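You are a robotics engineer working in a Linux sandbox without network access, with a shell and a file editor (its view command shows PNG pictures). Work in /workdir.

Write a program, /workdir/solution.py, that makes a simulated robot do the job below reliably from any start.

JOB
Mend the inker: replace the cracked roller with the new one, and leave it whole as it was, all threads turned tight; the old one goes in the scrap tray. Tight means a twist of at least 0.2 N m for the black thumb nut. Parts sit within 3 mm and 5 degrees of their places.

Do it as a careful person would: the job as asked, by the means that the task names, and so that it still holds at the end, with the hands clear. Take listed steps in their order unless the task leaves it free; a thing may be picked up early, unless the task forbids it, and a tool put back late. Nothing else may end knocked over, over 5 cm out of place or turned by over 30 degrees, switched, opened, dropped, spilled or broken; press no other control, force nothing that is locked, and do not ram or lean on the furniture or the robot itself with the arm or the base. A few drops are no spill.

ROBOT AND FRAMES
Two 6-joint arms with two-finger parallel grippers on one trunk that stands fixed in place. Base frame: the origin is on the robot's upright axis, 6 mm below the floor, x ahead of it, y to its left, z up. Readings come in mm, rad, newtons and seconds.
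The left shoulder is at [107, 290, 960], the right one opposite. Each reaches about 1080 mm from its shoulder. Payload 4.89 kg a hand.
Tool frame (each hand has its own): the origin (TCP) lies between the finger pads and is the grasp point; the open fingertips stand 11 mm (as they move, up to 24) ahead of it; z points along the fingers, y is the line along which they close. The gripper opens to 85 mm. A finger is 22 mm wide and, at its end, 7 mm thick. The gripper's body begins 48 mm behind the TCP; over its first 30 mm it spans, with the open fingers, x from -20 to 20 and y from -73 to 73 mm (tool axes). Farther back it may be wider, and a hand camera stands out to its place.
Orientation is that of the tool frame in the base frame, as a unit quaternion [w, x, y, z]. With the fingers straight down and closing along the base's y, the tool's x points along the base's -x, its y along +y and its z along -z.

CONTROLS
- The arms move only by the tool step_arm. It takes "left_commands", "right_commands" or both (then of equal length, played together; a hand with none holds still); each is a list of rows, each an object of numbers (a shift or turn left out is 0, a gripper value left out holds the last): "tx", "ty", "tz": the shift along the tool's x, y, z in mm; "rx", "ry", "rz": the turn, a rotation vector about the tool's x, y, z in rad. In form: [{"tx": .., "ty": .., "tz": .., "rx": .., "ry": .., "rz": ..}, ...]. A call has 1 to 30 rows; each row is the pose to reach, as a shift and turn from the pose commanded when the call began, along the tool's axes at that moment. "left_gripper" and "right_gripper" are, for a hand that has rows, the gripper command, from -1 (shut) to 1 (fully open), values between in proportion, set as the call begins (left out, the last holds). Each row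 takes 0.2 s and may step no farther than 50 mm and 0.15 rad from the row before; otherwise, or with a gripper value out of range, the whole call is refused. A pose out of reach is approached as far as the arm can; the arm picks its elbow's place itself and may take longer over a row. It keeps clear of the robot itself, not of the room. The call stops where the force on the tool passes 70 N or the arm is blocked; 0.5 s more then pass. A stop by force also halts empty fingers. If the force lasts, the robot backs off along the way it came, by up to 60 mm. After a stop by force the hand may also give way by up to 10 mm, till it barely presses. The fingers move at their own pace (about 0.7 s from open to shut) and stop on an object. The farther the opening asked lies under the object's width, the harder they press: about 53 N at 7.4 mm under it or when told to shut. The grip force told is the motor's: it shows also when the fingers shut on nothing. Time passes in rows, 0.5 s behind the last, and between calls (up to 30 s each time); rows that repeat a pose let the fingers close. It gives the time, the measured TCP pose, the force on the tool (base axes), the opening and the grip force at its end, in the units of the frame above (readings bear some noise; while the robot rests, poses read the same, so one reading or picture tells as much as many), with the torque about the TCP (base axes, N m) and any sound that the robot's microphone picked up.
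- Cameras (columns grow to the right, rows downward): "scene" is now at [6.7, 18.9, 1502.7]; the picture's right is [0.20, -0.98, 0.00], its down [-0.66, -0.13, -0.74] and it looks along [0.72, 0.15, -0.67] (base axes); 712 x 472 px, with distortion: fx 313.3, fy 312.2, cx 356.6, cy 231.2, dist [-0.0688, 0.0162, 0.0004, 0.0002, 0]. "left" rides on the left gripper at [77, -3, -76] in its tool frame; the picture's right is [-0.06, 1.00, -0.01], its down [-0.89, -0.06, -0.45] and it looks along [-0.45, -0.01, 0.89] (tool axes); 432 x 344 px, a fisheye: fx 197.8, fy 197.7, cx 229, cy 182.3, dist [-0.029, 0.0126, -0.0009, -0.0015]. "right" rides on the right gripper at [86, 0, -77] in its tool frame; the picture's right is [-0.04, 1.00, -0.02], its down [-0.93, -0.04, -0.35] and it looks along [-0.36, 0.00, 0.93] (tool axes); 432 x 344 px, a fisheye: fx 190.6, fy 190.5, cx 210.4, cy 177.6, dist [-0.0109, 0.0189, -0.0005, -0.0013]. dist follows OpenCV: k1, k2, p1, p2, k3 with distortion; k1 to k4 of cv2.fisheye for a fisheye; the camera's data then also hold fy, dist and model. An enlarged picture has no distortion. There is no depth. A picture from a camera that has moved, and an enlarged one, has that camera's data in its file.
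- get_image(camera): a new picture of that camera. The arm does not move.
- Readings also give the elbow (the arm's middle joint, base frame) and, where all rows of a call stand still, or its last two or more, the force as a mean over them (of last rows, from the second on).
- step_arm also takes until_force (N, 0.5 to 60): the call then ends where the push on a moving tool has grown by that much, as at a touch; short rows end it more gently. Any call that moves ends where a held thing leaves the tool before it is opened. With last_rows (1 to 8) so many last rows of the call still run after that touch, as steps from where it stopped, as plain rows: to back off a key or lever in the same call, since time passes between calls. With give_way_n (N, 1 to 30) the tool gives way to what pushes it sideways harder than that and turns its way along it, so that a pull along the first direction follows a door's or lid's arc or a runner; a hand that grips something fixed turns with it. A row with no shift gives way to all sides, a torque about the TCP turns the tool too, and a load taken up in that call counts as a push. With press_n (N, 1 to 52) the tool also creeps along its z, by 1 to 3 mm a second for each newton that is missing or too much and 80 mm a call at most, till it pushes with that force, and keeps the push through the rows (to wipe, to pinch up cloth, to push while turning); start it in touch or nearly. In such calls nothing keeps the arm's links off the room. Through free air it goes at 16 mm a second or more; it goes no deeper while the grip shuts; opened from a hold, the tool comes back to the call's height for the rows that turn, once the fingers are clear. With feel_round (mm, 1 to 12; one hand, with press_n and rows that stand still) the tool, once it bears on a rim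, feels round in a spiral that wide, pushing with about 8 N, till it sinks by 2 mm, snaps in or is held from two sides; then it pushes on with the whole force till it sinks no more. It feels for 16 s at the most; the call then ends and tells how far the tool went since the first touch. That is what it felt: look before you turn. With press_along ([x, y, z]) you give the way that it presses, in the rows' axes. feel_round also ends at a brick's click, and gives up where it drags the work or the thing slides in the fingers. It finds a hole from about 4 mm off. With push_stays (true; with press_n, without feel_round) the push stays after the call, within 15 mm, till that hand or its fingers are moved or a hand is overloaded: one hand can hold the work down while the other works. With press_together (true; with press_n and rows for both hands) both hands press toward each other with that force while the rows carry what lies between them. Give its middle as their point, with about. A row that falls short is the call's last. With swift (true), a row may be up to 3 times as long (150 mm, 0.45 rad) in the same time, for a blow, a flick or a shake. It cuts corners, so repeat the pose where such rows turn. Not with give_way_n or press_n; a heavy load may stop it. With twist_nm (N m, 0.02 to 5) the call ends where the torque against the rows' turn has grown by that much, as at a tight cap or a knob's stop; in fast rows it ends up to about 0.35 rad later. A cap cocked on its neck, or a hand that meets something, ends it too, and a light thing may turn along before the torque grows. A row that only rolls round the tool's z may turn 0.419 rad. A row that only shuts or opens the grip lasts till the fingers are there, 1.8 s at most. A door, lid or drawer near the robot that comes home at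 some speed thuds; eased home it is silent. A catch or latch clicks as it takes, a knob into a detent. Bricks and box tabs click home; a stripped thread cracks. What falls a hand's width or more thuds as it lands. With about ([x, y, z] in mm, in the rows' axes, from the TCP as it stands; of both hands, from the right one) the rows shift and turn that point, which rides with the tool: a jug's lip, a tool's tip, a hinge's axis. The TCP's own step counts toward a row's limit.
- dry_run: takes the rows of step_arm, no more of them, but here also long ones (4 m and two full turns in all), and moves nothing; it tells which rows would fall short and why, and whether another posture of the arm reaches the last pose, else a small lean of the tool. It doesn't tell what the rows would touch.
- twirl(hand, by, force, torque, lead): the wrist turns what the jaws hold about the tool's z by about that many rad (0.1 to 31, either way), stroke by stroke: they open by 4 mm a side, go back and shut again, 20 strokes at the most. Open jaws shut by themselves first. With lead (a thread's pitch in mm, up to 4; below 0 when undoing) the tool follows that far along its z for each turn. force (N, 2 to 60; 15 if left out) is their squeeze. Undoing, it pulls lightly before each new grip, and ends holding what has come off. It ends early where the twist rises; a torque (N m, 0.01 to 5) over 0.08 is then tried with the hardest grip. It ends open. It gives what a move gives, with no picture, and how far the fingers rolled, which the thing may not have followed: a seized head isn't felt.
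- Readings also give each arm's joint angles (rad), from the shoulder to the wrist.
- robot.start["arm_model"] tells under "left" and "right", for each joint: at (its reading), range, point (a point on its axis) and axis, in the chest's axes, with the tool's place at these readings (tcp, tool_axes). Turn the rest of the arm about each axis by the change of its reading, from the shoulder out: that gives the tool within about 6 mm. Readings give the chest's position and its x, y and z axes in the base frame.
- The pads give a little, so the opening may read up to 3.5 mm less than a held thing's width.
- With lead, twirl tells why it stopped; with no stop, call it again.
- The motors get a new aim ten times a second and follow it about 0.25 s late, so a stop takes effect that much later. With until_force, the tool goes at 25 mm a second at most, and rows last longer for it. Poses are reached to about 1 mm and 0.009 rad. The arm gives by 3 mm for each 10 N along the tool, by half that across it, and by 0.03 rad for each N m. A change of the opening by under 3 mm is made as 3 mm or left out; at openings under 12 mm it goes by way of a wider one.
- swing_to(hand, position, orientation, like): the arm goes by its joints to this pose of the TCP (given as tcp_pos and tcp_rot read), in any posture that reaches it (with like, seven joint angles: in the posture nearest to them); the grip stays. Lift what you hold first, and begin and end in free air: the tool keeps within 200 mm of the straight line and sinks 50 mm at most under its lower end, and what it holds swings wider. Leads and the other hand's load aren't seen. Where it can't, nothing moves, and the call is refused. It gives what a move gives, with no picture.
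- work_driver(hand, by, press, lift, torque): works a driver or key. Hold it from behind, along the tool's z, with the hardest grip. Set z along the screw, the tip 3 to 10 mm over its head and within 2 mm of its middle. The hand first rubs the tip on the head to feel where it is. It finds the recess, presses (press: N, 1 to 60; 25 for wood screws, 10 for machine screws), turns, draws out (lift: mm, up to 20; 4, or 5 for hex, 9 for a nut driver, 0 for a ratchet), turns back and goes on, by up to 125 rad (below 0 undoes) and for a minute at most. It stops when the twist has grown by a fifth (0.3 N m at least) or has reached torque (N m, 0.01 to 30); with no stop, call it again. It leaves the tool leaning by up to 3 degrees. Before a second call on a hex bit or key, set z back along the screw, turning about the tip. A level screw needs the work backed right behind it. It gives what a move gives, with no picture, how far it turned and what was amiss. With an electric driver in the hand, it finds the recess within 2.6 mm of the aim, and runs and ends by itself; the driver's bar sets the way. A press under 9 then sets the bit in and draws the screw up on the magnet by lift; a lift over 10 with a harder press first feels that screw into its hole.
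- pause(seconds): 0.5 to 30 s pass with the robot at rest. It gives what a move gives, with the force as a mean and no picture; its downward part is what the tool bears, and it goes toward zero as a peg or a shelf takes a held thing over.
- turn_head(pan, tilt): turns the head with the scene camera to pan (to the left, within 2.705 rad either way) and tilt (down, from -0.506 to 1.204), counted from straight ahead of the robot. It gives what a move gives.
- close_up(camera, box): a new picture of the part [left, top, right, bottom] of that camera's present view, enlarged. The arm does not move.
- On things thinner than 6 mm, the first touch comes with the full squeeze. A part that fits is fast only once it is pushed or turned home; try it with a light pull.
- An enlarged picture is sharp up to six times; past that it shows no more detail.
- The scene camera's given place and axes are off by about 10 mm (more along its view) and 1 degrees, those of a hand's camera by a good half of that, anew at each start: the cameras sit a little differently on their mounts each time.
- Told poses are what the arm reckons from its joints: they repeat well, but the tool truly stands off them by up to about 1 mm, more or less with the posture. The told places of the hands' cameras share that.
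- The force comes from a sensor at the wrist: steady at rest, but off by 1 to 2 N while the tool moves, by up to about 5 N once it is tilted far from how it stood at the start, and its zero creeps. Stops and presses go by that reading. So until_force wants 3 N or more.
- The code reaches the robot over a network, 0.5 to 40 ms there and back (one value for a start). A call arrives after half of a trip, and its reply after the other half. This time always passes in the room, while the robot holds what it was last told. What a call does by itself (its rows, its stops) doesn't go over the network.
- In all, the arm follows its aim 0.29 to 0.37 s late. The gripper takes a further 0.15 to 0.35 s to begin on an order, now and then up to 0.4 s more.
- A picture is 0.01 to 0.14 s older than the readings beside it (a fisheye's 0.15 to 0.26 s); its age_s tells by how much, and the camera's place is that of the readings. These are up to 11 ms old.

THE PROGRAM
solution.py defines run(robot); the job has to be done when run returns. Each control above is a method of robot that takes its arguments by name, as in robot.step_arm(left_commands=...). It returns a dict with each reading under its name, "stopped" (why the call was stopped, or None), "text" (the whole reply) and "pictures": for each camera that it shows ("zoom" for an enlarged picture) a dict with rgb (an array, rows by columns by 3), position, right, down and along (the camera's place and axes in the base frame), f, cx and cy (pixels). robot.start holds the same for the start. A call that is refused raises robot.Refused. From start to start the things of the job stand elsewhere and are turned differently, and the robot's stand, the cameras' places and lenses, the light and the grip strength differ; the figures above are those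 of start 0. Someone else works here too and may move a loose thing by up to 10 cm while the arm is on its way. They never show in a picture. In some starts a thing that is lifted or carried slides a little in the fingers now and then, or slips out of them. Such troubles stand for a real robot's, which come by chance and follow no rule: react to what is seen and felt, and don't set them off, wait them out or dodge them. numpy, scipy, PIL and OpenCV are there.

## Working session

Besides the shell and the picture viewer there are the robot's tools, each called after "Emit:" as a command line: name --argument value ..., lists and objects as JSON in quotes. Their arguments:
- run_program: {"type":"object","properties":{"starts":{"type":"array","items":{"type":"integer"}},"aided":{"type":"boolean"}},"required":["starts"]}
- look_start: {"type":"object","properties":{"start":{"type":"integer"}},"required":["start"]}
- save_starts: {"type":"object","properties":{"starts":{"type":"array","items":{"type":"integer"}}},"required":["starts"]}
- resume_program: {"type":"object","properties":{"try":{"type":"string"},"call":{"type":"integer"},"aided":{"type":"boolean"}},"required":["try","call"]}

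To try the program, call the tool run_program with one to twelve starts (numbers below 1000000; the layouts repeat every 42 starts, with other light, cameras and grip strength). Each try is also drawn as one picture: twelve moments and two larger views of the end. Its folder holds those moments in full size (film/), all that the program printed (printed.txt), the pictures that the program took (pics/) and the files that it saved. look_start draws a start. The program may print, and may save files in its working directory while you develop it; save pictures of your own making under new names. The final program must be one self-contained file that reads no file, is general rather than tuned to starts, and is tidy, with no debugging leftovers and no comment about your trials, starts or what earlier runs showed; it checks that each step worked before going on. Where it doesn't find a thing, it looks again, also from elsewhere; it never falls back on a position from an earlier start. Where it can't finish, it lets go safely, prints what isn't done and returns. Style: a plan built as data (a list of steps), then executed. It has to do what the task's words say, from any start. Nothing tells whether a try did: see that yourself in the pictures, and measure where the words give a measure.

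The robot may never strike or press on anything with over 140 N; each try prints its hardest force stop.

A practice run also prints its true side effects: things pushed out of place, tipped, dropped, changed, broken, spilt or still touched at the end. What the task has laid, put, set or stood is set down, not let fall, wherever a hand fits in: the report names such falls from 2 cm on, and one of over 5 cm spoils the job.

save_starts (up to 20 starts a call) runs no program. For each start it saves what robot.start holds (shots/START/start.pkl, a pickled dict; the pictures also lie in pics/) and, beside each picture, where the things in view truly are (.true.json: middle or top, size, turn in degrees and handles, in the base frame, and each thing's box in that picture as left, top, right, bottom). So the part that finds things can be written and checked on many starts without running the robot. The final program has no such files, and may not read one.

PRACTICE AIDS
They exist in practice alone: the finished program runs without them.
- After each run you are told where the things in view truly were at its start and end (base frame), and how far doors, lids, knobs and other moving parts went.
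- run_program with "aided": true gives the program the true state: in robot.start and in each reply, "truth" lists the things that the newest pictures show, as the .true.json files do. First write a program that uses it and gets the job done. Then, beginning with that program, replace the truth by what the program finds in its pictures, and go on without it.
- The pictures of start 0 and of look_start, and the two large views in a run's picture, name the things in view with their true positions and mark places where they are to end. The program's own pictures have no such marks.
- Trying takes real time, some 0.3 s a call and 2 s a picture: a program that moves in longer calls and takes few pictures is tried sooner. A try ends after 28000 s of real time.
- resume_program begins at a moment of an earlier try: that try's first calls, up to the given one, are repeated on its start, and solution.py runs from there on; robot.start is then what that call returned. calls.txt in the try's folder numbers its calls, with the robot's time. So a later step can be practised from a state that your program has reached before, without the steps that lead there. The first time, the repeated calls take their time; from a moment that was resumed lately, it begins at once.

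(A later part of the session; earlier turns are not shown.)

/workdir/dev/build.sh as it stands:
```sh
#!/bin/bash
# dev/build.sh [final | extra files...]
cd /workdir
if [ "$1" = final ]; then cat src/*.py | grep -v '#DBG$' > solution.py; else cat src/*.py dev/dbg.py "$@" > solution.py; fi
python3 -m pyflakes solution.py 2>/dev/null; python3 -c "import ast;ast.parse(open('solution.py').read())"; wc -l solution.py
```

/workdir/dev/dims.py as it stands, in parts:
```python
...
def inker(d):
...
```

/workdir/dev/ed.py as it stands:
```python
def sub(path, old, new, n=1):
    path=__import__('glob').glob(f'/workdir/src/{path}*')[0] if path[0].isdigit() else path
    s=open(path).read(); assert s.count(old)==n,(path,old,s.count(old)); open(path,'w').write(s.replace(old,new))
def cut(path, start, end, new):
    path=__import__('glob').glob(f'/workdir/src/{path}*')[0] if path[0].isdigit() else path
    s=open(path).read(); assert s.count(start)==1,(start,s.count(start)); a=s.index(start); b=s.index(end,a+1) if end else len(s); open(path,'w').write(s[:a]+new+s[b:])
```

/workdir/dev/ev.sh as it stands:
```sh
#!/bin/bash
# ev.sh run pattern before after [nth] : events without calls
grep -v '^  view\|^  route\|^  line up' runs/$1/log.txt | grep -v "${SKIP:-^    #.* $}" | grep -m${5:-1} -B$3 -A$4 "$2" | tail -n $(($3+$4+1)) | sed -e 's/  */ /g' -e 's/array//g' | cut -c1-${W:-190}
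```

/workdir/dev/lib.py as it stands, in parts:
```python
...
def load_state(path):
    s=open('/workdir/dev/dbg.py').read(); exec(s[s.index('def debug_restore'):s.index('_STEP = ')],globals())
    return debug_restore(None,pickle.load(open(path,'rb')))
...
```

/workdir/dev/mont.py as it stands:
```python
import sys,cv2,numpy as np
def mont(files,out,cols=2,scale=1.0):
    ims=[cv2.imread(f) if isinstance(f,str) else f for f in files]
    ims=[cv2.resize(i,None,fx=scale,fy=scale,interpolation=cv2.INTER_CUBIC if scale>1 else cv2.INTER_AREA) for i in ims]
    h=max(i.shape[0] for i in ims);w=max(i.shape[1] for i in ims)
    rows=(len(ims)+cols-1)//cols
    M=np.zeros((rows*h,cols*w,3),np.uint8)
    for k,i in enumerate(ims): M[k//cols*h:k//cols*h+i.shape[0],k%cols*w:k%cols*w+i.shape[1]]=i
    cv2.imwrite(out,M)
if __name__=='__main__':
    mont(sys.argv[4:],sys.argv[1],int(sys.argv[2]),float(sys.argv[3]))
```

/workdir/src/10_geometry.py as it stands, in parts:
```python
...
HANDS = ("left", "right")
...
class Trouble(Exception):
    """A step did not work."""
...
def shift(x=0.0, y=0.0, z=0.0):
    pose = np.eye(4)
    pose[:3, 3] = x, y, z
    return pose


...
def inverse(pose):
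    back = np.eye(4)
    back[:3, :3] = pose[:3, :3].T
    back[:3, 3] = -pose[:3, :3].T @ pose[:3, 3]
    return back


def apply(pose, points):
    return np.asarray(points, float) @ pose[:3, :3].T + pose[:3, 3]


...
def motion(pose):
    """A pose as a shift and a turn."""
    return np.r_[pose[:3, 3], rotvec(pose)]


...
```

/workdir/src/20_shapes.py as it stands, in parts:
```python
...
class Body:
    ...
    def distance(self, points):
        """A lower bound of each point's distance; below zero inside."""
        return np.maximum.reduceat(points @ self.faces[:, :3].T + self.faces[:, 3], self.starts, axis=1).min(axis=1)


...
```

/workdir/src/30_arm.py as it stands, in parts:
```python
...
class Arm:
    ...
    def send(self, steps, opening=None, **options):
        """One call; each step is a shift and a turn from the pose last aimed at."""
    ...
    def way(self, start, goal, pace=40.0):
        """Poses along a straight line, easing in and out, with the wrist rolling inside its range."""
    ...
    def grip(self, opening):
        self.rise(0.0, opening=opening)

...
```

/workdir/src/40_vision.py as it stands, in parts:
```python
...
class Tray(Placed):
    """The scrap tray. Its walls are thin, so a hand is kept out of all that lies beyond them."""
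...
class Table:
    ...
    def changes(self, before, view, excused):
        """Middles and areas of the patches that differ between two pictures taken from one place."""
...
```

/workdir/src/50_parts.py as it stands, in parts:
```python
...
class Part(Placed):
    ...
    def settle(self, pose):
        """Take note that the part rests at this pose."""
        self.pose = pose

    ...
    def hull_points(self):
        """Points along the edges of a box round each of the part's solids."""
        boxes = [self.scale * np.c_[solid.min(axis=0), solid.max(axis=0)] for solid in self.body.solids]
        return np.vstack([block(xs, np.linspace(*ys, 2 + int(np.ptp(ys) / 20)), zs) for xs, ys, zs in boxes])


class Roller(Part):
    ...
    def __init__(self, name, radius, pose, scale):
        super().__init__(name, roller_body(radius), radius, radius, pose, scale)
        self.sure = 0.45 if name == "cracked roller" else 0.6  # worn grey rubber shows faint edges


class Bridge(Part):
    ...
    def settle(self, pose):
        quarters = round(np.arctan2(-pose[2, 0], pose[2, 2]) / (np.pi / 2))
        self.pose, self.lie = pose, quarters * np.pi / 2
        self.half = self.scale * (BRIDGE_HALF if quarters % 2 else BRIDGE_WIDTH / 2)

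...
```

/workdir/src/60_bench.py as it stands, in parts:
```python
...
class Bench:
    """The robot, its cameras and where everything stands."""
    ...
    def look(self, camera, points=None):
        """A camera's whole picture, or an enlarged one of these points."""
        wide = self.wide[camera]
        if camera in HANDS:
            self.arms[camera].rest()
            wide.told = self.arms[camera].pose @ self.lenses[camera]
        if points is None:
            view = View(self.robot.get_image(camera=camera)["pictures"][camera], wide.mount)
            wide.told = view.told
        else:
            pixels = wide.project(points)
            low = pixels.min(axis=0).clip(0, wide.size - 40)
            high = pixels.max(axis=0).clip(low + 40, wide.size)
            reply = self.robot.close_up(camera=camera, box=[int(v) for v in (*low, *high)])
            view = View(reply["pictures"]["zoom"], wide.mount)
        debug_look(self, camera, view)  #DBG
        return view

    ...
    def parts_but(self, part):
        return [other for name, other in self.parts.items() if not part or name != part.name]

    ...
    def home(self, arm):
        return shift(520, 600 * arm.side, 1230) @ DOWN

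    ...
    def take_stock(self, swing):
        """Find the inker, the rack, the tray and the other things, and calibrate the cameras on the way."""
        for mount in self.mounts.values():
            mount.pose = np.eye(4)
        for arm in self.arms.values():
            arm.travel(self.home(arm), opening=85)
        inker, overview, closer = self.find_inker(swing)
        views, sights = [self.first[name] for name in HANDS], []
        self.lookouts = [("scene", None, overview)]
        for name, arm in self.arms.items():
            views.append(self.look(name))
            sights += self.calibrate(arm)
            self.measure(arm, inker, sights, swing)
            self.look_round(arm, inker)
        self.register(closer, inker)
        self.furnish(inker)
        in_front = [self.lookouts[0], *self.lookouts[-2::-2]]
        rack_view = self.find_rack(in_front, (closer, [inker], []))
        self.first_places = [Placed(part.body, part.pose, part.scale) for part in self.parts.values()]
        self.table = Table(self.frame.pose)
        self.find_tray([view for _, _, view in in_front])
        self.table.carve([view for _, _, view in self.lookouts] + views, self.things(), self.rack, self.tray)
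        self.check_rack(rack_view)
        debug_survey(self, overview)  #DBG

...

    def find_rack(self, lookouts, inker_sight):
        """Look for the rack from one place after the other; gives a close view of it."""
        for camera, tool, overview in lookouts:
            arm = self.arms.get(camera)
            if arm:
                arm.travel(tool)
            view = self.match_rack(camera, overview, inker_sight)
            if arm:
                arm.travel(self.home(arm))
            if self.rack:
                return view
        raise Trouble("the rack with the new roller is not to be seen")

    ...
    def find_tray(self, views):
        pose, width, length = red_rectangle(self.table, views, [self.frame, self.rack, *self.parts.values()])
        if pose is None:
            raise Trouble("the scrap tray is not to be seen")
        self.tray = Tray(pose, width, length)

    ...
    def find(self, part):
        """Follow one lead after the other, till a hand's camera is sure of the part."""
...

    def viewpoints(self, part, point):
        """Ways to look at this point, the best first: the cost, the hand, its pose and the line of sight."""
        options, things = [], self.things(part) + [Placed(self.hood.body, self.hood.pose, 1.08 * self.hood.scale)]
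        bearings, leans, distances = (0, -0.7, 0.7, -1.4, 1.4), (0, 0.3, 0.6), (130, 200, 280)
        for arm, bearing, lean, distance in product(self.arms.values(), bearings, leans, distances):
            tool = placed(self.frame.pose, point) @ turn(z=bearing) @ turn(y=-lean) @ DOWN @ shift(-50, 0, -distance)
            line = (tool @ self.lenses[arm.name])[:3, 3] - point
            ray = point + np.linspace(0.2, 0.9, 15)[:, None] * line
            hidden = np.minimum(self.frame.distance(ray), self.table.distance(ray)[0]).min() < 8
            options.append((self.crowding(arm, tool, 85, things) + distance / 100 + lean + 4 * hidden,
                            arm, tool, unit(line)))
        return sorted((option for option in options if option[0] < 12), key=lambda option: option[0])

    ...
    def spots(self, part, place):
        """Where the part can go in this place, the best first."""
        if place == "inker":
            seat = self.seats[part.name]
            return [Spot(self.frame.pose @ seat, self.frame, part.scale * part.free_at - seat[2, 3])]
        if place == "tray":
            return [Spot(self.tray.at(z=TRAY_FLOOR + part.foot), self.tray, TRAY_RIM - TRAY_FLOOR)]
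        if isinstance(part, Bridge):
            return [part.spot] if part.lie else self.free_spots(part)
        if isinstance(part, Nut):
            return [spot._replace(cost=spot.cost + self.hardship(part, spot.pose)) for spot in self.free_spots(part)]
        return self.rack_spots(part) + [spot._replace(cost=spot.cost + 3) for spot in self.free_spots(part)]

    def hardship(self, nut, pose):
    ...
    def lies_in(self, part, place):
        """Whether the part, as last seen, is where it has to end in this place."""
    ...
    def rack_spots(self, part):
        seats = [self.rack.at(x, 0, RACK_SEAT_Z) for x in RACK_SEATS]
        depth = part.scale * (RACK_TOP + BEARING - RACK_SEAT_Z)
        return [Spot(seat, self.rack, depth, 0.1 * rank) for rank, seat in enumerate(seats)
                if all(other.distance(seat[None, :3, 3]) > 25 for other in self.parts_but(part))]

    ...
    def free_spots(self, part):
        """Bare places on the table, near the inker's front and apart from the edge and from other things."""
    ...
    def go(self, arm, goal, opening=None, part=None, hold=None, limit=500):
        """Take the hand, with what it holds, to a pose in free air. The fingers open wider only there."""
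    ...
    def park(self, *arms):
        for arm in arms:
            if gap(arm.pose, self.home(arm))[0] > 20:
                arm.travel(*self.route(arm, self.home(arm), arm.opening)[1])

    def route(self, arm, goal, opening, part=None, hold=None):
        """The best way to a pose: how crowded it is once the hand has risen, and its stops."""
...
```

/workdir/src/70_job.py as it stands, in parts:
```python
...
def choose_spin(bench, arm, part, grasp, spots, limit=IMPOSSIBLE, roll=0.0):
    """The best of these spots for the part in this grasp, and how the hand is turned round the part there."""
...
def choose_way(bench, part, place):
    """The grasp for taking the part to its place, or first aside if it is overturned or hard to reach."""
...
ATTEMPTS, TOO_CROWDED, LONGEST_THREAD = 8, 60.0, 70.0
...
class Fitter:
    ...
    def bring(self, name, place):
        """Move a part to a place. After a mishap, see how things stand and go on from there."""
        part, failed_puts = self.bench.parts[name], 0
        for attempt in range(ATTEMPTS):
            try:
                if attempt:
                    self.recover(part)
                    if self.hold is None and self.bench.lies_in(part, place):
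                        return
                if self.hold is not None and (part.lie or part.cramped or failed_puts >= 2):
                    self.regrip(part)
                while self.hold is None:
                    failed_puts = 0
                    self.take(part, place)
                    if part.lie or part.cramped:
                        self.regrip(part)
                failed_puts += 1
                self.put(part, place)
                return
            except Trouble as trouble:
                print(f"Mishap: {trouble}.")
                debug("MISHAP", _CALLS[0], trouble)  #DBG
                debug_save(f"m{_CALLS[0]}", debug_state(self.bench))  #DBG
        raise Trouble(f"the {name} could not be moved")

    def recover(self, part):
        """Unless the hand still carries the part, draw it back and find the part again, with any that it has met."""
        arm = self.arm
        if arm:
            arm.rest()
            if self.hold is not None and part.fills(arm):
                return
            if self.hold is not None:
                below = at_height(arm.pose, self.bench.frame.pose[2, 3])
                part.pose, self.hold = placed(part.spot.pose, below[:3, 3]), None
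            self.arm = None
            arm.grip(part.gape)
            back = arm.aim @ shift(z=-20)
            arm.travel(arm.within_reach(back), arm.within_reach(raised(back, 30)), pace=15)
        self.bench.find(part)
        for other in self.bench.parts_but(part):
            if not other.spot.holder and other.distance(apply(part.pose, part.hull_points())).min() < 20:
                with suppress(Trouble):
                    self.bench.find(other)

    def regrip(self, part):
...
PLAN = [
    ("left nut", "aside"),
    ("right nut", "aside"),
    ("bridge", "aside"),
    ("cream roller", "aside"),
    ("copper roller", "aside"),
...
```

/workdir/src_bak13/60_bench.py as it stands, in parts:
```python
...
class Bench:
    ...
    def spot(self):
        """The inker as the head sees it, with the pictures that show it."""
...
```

Emit:
run_program --starts '[180,181,182,183,184,185,187,188,189,190,191,192]' --aided true

```text
start 180: the program ran to its end; ended at 966 s after 452 calls; force stops 0; side effects: none; picture: runs/032_start180/film.png
truly, at the start (base frame, mm): cream rider roller middle [806.0, 9.0, 883.0], turned -102.0 degrees; copper roller middle [806.0, 9.0, 851.0], turned -102.0 degrees; new roller middle [731.0, -281.0, 770.0], turned -102.0 degrees; aluminium bridge middle [806.0, 9.0, 903.0], turned -102.0 degrees; black thumb nut middle [825.0, 99.0, 921.0], turned -102.0 degrees; black thumb nut middle [787.0, -80.0, 921.0], turned -102.0 degrees; cracked roller middle [806.0, 9.0, 810.0], turned -102.0 degrees; scrap tray inside top [903.0, 285.0, 738.0], turned -96.0 degrees
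truly, at the end (base frame, mm): cream rider roller middle [806.0, 10.0, 883.0], turned -102.0 degrees; copper roller middle [806.0, 10.0, 850.0], turned -102.0 degrees; new roller middle [806.0, 10.0, 810.0], turned -102.0 degrees; aluminium bridge middle [806.0, 9.0, 903.0], turned -102.0 degrees; black thumb nut middle [825.0, 99.0, 921.0], turned 33.0 degrees; black thumb nut middle [787.0, -80.0, 921.0], turned -93.0 degrees; cracked roller middle [906.0, 284.0, 760.0], turned -96.0 degrees; scrap tray inside top [903.0, 285.0, 738.0], turned -96.0 degrees
Mishap: TEST DROP of copper roller.
The inker is mended.

start 181: the program ran to its end; ended at 1315 s after 566 calls; force stops 0; side effects: none; picture: runs/032_start181/film.png
truly, at the start (base frame, mm): cream rider roller middle [769.0, 161.0, 881.0], turned -81.0 degrees; copper roller middle [769.0, 161.0, 849.0], turned -81.0 degrees; new roller middle [808.0, -136.0, 770.0], turned -81.0 degrees; aluminium bridge middle [769.0, 161.0, 900.0], turned -81.0 degrees; black thumb nut middle [754.0, 251.0, 918.0], turned -81.0 degrees; black thumb nut middle [784.0, 72.0, 918.0], turned -81.0 degrees; cracked roller middle [769.0, 161.0, 809.0], turned -81.0 degrees; scrap tray inside top [763.0, 472.0, 737.0], turned -84.0 degrees
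truly, at the end (base frame, mm): cream rider roller middle [769.0, 161.0, 881.0], turned -81.0 degrees; copper roller middle [769.0, 161.0, 849.0], turned -81.0 degrees; new roller middle [768.0, 162.0, 808.0], turned 99.0 degrees; aluminium bridge middle [769.0, 161.0, 900.0], turned -81.0 degrees; black thumb nut middle [754.0, 251.0, 918.0], turned -86.0 degrees; black thumb nut middle [784.0, 72.0, 918.0], turned -9.0 degrees; cracked roller middle [763.0, 470.0, 759.0], turned -81.0 degrees; scrap tray inside top [763.0, 472.0, 737.0], turned -84.0 degrees
Mishap: TEST DROP of right nut.
Mishap: TEST DROP of new roller.
Mishap: TEST DROP of copper roller.
Mishap: TEST DROP of left nut.
The inker is mended.

start 182: the program ran to its end; ended at 1594 s after 763 calls; force stops 0; side effects: none; picture: runs/032_start182/film.png
truly, at the start (base frame, mm): cream rider roller middle [768.0, 141.0, 893.0], turned -78.0 degrees; copper roller middle [768.0, 141.0, 861.0], turned -78.0 degrees; new roller middle [818.0, -155.0, 784.0], turned -78.0 degrees; aluminium bridge middle [768.0, 141.0, 912.0], turned -78.0 degrees; black thumb nut middle [749.0, 228.0, 930.0], turned -78.0 degrees; black thumb nut middle [787.0, 54.0, 930.0], turned -78.0 degrees; cracked roller middle [768.0, 141.0, 822.0], turned -78.0 degrees; scrap tray inside top [735.0, 469.0, 752.0], turned -74.0 degrees; tall can with yellow ink middle [533.0, 457.0, 824.0], turned 158.0 degrees
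truly, at the end (base frame, mm): cream rider roller middle [769.0, 140.0, 893.0], turned -78.0 degrees; copper roller middle [768.0, 140.0, 861.0], turned -77.0 degrees; new roller middle [769.0, 140.0, 822.0], turned -78.0 degrees; aluminium bridge middle [768.0, 141.0, 912.0], turned -78.0 degrees; black thumb nut middle [749.0, 228.0, 930.0], turned 49.0 degrees; black thumb nut middle [787.0, 54.0, 930.0], turned -125.0 degrees; cracked roller middle [733.0, 469.0, 774.0], turned -78.0 degrees; scrap tray inside top [736.0, 469.0, 752.0], turned -74.0 degrees; tall can with yellow ink middle [533.0, 457.0, 824.0], turned 158.0 degrees
Mishap: TEST DROP of left nut.
Mishap: TEST DROP of bridge.
Mishap: the bridge had to be drawn clear.
Mishap: TEST DROP of copper roller.
Mishap: the left nut is not where it was.
The inker is mended.

start 183: the program ran to its end; ended at 1545 s after 702 calls; force stops 0; side effects: none; picture: runs/032_start183/film.png
truly, at the start (base frame, mm): cream rider roller middle [800.0, 30.0, 880.0], turned -95.0 degrees; copper roller middle [800.0, 30.0, 850.0], turned -95.0 degrees; new roller middle [757.0, -267.0, 775.0], turned -95.0 degrees; aluminium bridge middle [800.0, 30.0, 898.0], turned -95.0 degrees; black thumb nut middle [808.0, 115.0, 915.0], turned -95.0 degrees; black thumb nut middle [792.0, -55.0, 915.0], turned -95.0 degrees; cracked roller middle [800.0, 30.0, 812.0], turned -95.0 degrees; scrap tray inside top [847.0, 311.0, 745.0], turned -84.0 degrees
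truly, at the end (base frame, mm): cream rider roller middle [799.0, 30.0, 880.0], turned -95.0 degrees; copper roller middle [801.0, 31.0, 849.0], turned -95.0 degrees; new roller middle [800.0, 31.0, 812.0], turned -95.0 degrees; aluminium bridge middle [800.0, 30.0, 898.0], turned -95.0 degrees; black thumb nut middle [808.0, 115.0, 915.0], turned 39.0 degrees; black thumb nut middle [792.0, -55.0, 915.0], turned 159.0 degrees; cracked roller middle [847.0, 311.0, 766.0], turned -84.0 degrees; scrap tray inside top [847.0, 311.0, 745.0], turned -84.0 degrees
Mishap: TEST DROP of right nut.
Mishap: the right arm stopped in row 11 (right hand): the held thing left the tool; the commanded pose is now the measured one.
Mishap: the right arm stopped in row 8 (right hand): the held thing left the tool; the commanded pose is now the measured one.
Mishap: the right arm stopped in row 6 (right hand): the held thing left the tool; the commanded pose is now the measured one.
Mishap: the left arm stopped in row 13 (left hand): the held thing left the tool; the commanded pose is now the measured one.
Mishap: the fingers missed the right nut.
The inker is mended.

start 184: the program ran to its end; ended at 1336 s after 590 calls; force stops 0; side effects: none; picture: runs/032_start184/film.png
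truly, at the start (base frame, mm): cream rider roller middle [786.0, 34.0, 870.0], turned -88.0 degrees; copper roller middle [786.0, 34.0, 840.0], turned -88.0 degrees; new roller middle [782.0, -267.0, 766.0], turned -88.0 degrees; aluminium bridge middle [786.0, 34.0, 888.0], turned -88.0 degrees; black thumb nut middle [783.0, 119.0, 905.0], turned -88.0 degrees; black thumb nut middle [789.0, -51.0, 905.0], turned -88.0 degrees; cracked roller middle [786.0, 34.0, 802.0], turned -88.0 degrees; scrap tray inside top [820.0, 354.0, 736.0], turned -76.0 degrees
truly, at the end (base frame, mm): cream rider roller middle [785.0, 34.0, 870.0], turned -88.0 degrees; copper roller middle [785.0, 34.0, 840.0], turned -88.0 degrees; new roller middle [787.0, 34.0, 802.0], turned -88.0 degrees; aluminium bridge middle [786.0, 34.0, 888.0], turned -88.0 degrees; black thumb nut middle [783.0, 119.0, 905.0], turned 138.0 degrees; black thumb nut middle [789.0, -51.0, 905.0], turned 161.0 degrees; cracked roller middle [818.0, 359.0, 757.0], turned -77.0 degrees; scrap tray inside top [820.0, 354.0, 736.0], turned -76.0 degrees
Mishap: TEST DROP of bridge.
Mishap: the left arm stopped in row 16 (left hand): the held thing left the tool; the commanded pose is now the measured one.
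Mishap: the right arm stopped in row 23 (right hand): the held thing left the tool; the commanded pose is now the measured one.
Mishap: TEST DROP of copper roller.
Mishap: the left arm stopped in row 13 (left hand): the held thing left the tool; the commanded pose is now the measured one.
Mishap: TEST DROP of left nut.
The inker is mended.

start 185: the program ran to its end; ended at 1356 s after 594 calls; force stops 0; side effects: none; picture: runs/032_start185/film.png
truly, at the start (base frame, mm): cream rider roller middle [769.0, -11.0, 882.0], turned -91.0 degrees; copper roller middle [769.0, -11.0, 851.0], turned -91.0 degrees; new roller middle [749.0, -311.0, 773.0], turned -91.0 degrees; aluminium bridge middle [769.0, -11.0, 901.0], turned -91.0 degrees; black thumb nut middle [770.0, 78.0, 919.0], turned -91.0 degrees; black thumb nut middle [767.0, -100.0, 919.0], turned -91.0 degrees; cracked roller middle [769.0, -11.0, 811.0], turned -91.0 degrees; scrap tray inside top [786.0, 296.0, 741.0], turned -97.0 degrees
truly, at the end (base frame, mm): cream rider roller middle [769.0, -10.0, 882.0], turned -91.0 degrees; copper roller middle [769.0, -11.0, 850.0], turned -91.0 degrees; new roller middle [768.0, -11.0, 811.0], turned -91.0 degrees; aluminium bridge middle [769.0, -12.0, 901.0], turned -91.0 degrees; black thumb nut middle [770.0, 78.0, 919.0], turned -161.0 degrees; black thumb nut middle [767.0, -100.0, 919.0], turned 73.0 degrees; cracked roller middle [785.0, 294.0, 763.0], turned -97.0 degrees; scrap tray inside top [786.0, 296.0, 741.0], turned -97.0 degrees
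Mishap: TEST DROP of bridge.
Mishap: TEST DROP of copper roller.
Mishap: the right arm stopped in row 13 (right hand): the held thing left the tool; the commanded pose is now the measured one.
Mishap: TEST DROP of cracked roller.
The inker is mended.

start 187: the program ran to its end; ended at 1019 s after 485 calls; force stops 0; side effects: none; picture: runs/032_start187/film.png
truly, at the start (base frame, mm): cream rider roller middle [804.0, -156.0, 891.0], turned -99.0 degrees; copper roller middle [804.0, -156.0, 857.0], turned -99.0 degrees; new roller middle [747.0, -451.0, 776.0], turned -99.0 degrees; aluminium bridge middle [804.0, -156.0, 910.0], turned -99.0 degrees; black thumb nut middle [819.0, -64.0, 929.0], turned -99.0 degrees; black thumb nut middle [789.0, -248.0, 929.0], turned -99.0 degrees; cracked roller middle [804.0, -156.0, 816.0], turned -99.0 degrees; scrap tray inside top [891.0, 109.0, 744.0], turned -88.0 degrees
truly, at the end (base frame, mm): cream rider roller middle [803.0, -156.0, 890.0], turned -99.0 degrees; copper roller middle [805.0, -156.0, 857.0], turned -99.0 degrees; new roller middle [803.0, -155.0, 816.0], turned -99.0 degrees; aluminium bridge middle [804.0, -156.0, 910.0], turned -99.0 degrees; black thumb nut middle [819.0, -64.0, 929.0], turned 38.0 degrees; black thumb nut middle [789.0, -248.0, 929.0], turned -31.0 degrees; cracked roller middle [892.0, 114.0, 766.0], turned -87.0 degrees; scrap tray inside top [891.0, 109.0, 744.0], turned -88.0 degrees
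Mishap: TEST DROP of cracked roller.
Mishap: TEST DROP of bridge.
The inker is mended.

start 188: the program ran to its end; ended at 1370 s after 605 calls; force stops 0; side effects: none; picture: runs/032_start188/film.png
truly, at the start (base frame, mm): cream rider roller middle [793.0, 50.0, 893.0], turned -91.0 degrees; copper roller middle [793.0, 50.0, 862.0], turned -91.0 degrees; new roller middle [779.0, -250.0, 785.0], turned -91.0 degrees; aluminium bridge middle [793.0, 50.0, 912.0], turned -91.0 degrees; black thumb nut middle [794.0, 139.0, 930.0], turned -91.0 degrees; black thumb nut middle [791.0, -39.0, 930.0], turned -91.0 degrees; cracked roller middle [793.0, 50.0, 823.0], turned -91.0 degrees; scrap tray inside top [842.0, 358.0, 753.0], turned -108.0 degrees; leather ink dabber middle [621.0, 202.0, 799.0], turned 124.0 degrees
truly, at the end (base frame, mm): cream rider roller middle [624.0, -248.0, 784.0], turned -91.0 degrees; copper roller middle [699.0, -248.0, 784.0], turned -91.0 degrees; new roller middle [779.0, -250.0, 784.0], turned -91.0 degrees; aluminium bridge middle [616.0, 38.0, 759.0], turned -91.0 degrees; black thumb nut middle [723.0, 366.0, 756.0], turned -125.0 degrees; black thumb nut middle [729.0, -116.0, 756.0], turned 137.0 degrees; cracked roller middle [849.0, -250.0, 784.0], turned -91.0 degrees; scrap tray inside top [850.0, 394.0, 753.0], turned -113.0 degrees
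Mishap: TEST DROP of left nut.
Mishap: the left nut is not to be found.
Mishap: TEST DROP of right nut.
Mishap: TEST DROP of cracked roller.
Mishap: the left arm stopped in row 5 (left hand): the held thing left the tool; the commanded pose is now the measured one.
Mishap: no hand has room to move the cracked roller.
Mishap: no hand has room to move the cracked roller.
Mishap: no hand has room to move the cracked roller.
Mishap: no hand has room to move the cracked roller.
Mishap: no hand has room to move the cracked roller.
Mishap: no hand has room to move the cracked roller.
Stopped: the cracked roller could not be moved. Not done: cracked roller to tray; new roller to inker; copper roller to inker; cream roller to inker; bridge to inker; left nut to inker; right nut to inker

start 189: the program ran to its end; ended at 1423 s after 678 calls; force stops 0; side effects: none; picture: runs/032_start189/film.png
truly, at the start (base frame, mm): cream rider roller middle [809.0, -4.0, 897.0], turned -87.0 degrees; copper roller middle [809.0, -4.0, 864.0], turned -87.0 degrees; new roller middle [812.0, -304.0, 784.0], turned -87.0 degrees; aluminium bridge middle [809.0, -4.0, 917.0], turned -87.0 degrees; black thumb nut middle [804.0, 88.0, 935.0], turned -87.0 degrees; black thumb nut middle [814.0, -96.0, 935.0], turned -87.0 degrees; cracked roller middle [809.0, -4.0, 823.0], turned -87.0 degrees; scrap tray inside top [824.0, 294.0, 751.0], turned -95.0 degrees
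truly, at the end (base frame, mm): cream rider roller middle [809.0, -3.0, 897.0], turned -87.0 degrees; copper roller middle [810.0, -3.0, 864.0], turned -87.0 degrees; new roller middle [809.0, -4.0, 823.0], turned -87.0 degrees; aluminium bridge middle [809.0, -3.0, 917.0], turned -87.0 degrees; black thumb nut middle [804.0, 88.0, 935.0], turned 31.0 degrees; black thumb nut middle [814.0, -96.0, 935.0], turned -142.0 degrees; cracked roller middle [827.0, 293.0, 774.0], turned -95.0 degrees; scrap tray inside top [824.0, 294.0, 751.0], turned -95.0 degrees
Mishap: TEST DROP of right nut.
Mishap: TEST DROP of new roller.
Mishap: TEST DROP of right nut.
The inker is mended.

start 190: the program ran to its end; ended at 1577 s after 638 calls; force stops 0; side effects: iu worn on the floor; iu worn was dropped, not set down; picture: runs/032_start190/film.png
truly, at the start (base frame, mm): cream rider roller middle [774.0, 236.0, 874.0], turned -76.0 degrees; copper roller middle [774.0, 236.0, 843.0], turned -76.0 degrees; new roller middle [829.0, -59.0, 768.0], turned -76.0 degrees; aluminium bridge middle [774.0, 236.0, 893.0], turned -76.0 degrees; black thumb nut middle [753.0, 320.0, 910.0], turned -76.0 degrees; black thumb nut middle [795.0, 152.0, 910.0], turned -76.0 degrees; cracked roller middle [774.0, 236.0, 805.0], turned -76.0 degrees; scrap tray inside top [725.0, 539.0, 738.0], turned -94.0 degrees
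truly, at the end (base frame, mm): cream rider roller middle [690.0, -95.0, 768.0], turned -76.0 degrees; copper roller middle [763.0, -77.0, 768.0], turned -76.0 degrees; new roller middle [829.0, -59.0, 768.0], turned -76.0 degrees; aluminium bridge middle [558.0, 168.0, 745.0], turned -79.0 degrees; black thumb nut middle [614.0, 567.0, 741.0], turned -126.0 degrees; black thumb nut middle [755.0, 61.0, 741.0], turned -111.0 degrees; cracked roller middle [269.0, 176.0, 15.0], turned 17.0 degrees; scrap tray inside top [725.0, 539.0, 738.0], turned -94.0 degrees
Mishap: TEST DROP of cracked roller.
Mishap: the cracked roller is not to be found.
Mishap: the cracked roller is not to be found.
Mishap: the cracked roller is not to be found.
Mishap: the cracked roller is not to be found.
Mishap: the cracked roller is not to be found.
Mishap: the cracked roller is not to be found.
Mishap: the cracked roller is not to be found.
Stopped: the cracked roller could not be moved. Not done: cracked roller to tray; new roller to inker; copper roller to inker; cream roller to inker; bridge to inker; left nut to inker; right nut to inker

start 191: the program ran to its end; ended at 1444 s after 682 calls; force stops 0; side effects: none; picture: runs/032_start191/film.png
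truly, at the start (base frame, mm): cream rider roller middle [799.0, 131.0, 895.0], turned -83.0 degrees; copper roller middle [799.0, 131.0, 861.0], turned -83.0 degrees; new roller middle [823.0, -168.0, 777.0], turned -83.0 degrees; aluminium bridge middle [799.0, 131.0, 915.0], turned -83.0 degrees; black thumb nut middle [788.0, 227.0, 934.0], turned -83.0 degrees; black thumb nut middle [810.0, 36.0, 934.0], turned -83.0 degrees; cracked roller middle [799.0, 131.0, 818.0], turned -83.0 degrees; scrap tray inside top [823.0, 425.0, 743.0], turned -100.0 degrees
truly, at the end (base frame, mm): cream rider roller middle [799.0, 131.0, 894.0], turned -83.0 degrees; copper roller middle [800.0, 132.0, 860.0], turned -83.0 degrees; new roller middle [799.0, 132.0, 818.0], turned -83.0 degrees; aluminium bridge middle [799.0, 131.0, 915.0], turned -83.0 degrees; black thumb nut middle [788.0, 227.0, 934.0], turned -104.0 degrees; black thumb nut middle [810.0, 36.0, 934.0], turned 3.0 degrees; cracked roller middle [824.0, 424.0, 766.0], turned -100.0 degrees; scrap tray inside top [823.0, 425.0, 743.0], turned -100.0 degrees
Mishap: TEST DROP of right nut.
Mishap: the fingers met something on their way to the right nut.
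Mishap: TEST DROP of cream roller.
Mishap: TEST DROP of left nut.
The inker is mended.

start 192: the program ran to its end; ended at 978 s after 472 calls; force stops 0; side effects: none; picture: runs/032_start192/film.png
truly, at the start (base frame, mm): cream rider roller middle [794.0, -23.0, 893.0], turned -85.0 degrees; copper roller middle [794.0, -23.0, 859.0], turned -85.0 degrees; new roller middle [808.0, -323.0, 778.0], turned -85.0 degrees; aluminium bridge middle [794.0, -23.0, 913.0], turned -85.0 degrees; black thumb nut middle [786.0, 70.0, 931.0], turned -85.0 degrees; black thumb nut middle [802.0, -116.0, 931.0], turned -85.0 degrees; cracked roller middle [794.0, -23.0, 818.0], turned -85.0 degrees; scrap tray inside top [787.0, 267.0, 745.0], turned -101.0 degrees
truly, at the end (base frame, mm): cream rider roller middle [795.0, -22.0, 892.0], turned -85.0 degrees; copper roller middle [794.0, -23.0, 859.0], turned -85.0 degrees; new roller middle [795.0, -22.0, 818.0], turned -85.0 degrees; aluminium bridge middle [794.0, -23.0, 913.0], turned -85.0 degrees; black thumb nut middle [786.0, 70.0, 931.0], turned 148.0 degrees; black thumb nut middle [802.0, -116.0, 931.0], turned -65.0 degrees; cracked roller middle [788.0, 265.0, 768.0], turned -101.0 degrees; scrap tray inside top [787.0, 267.0, 745.0], turned -101.0 degrees
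Mishap: TEST DROP of cream roller.
The inker is mended.
```

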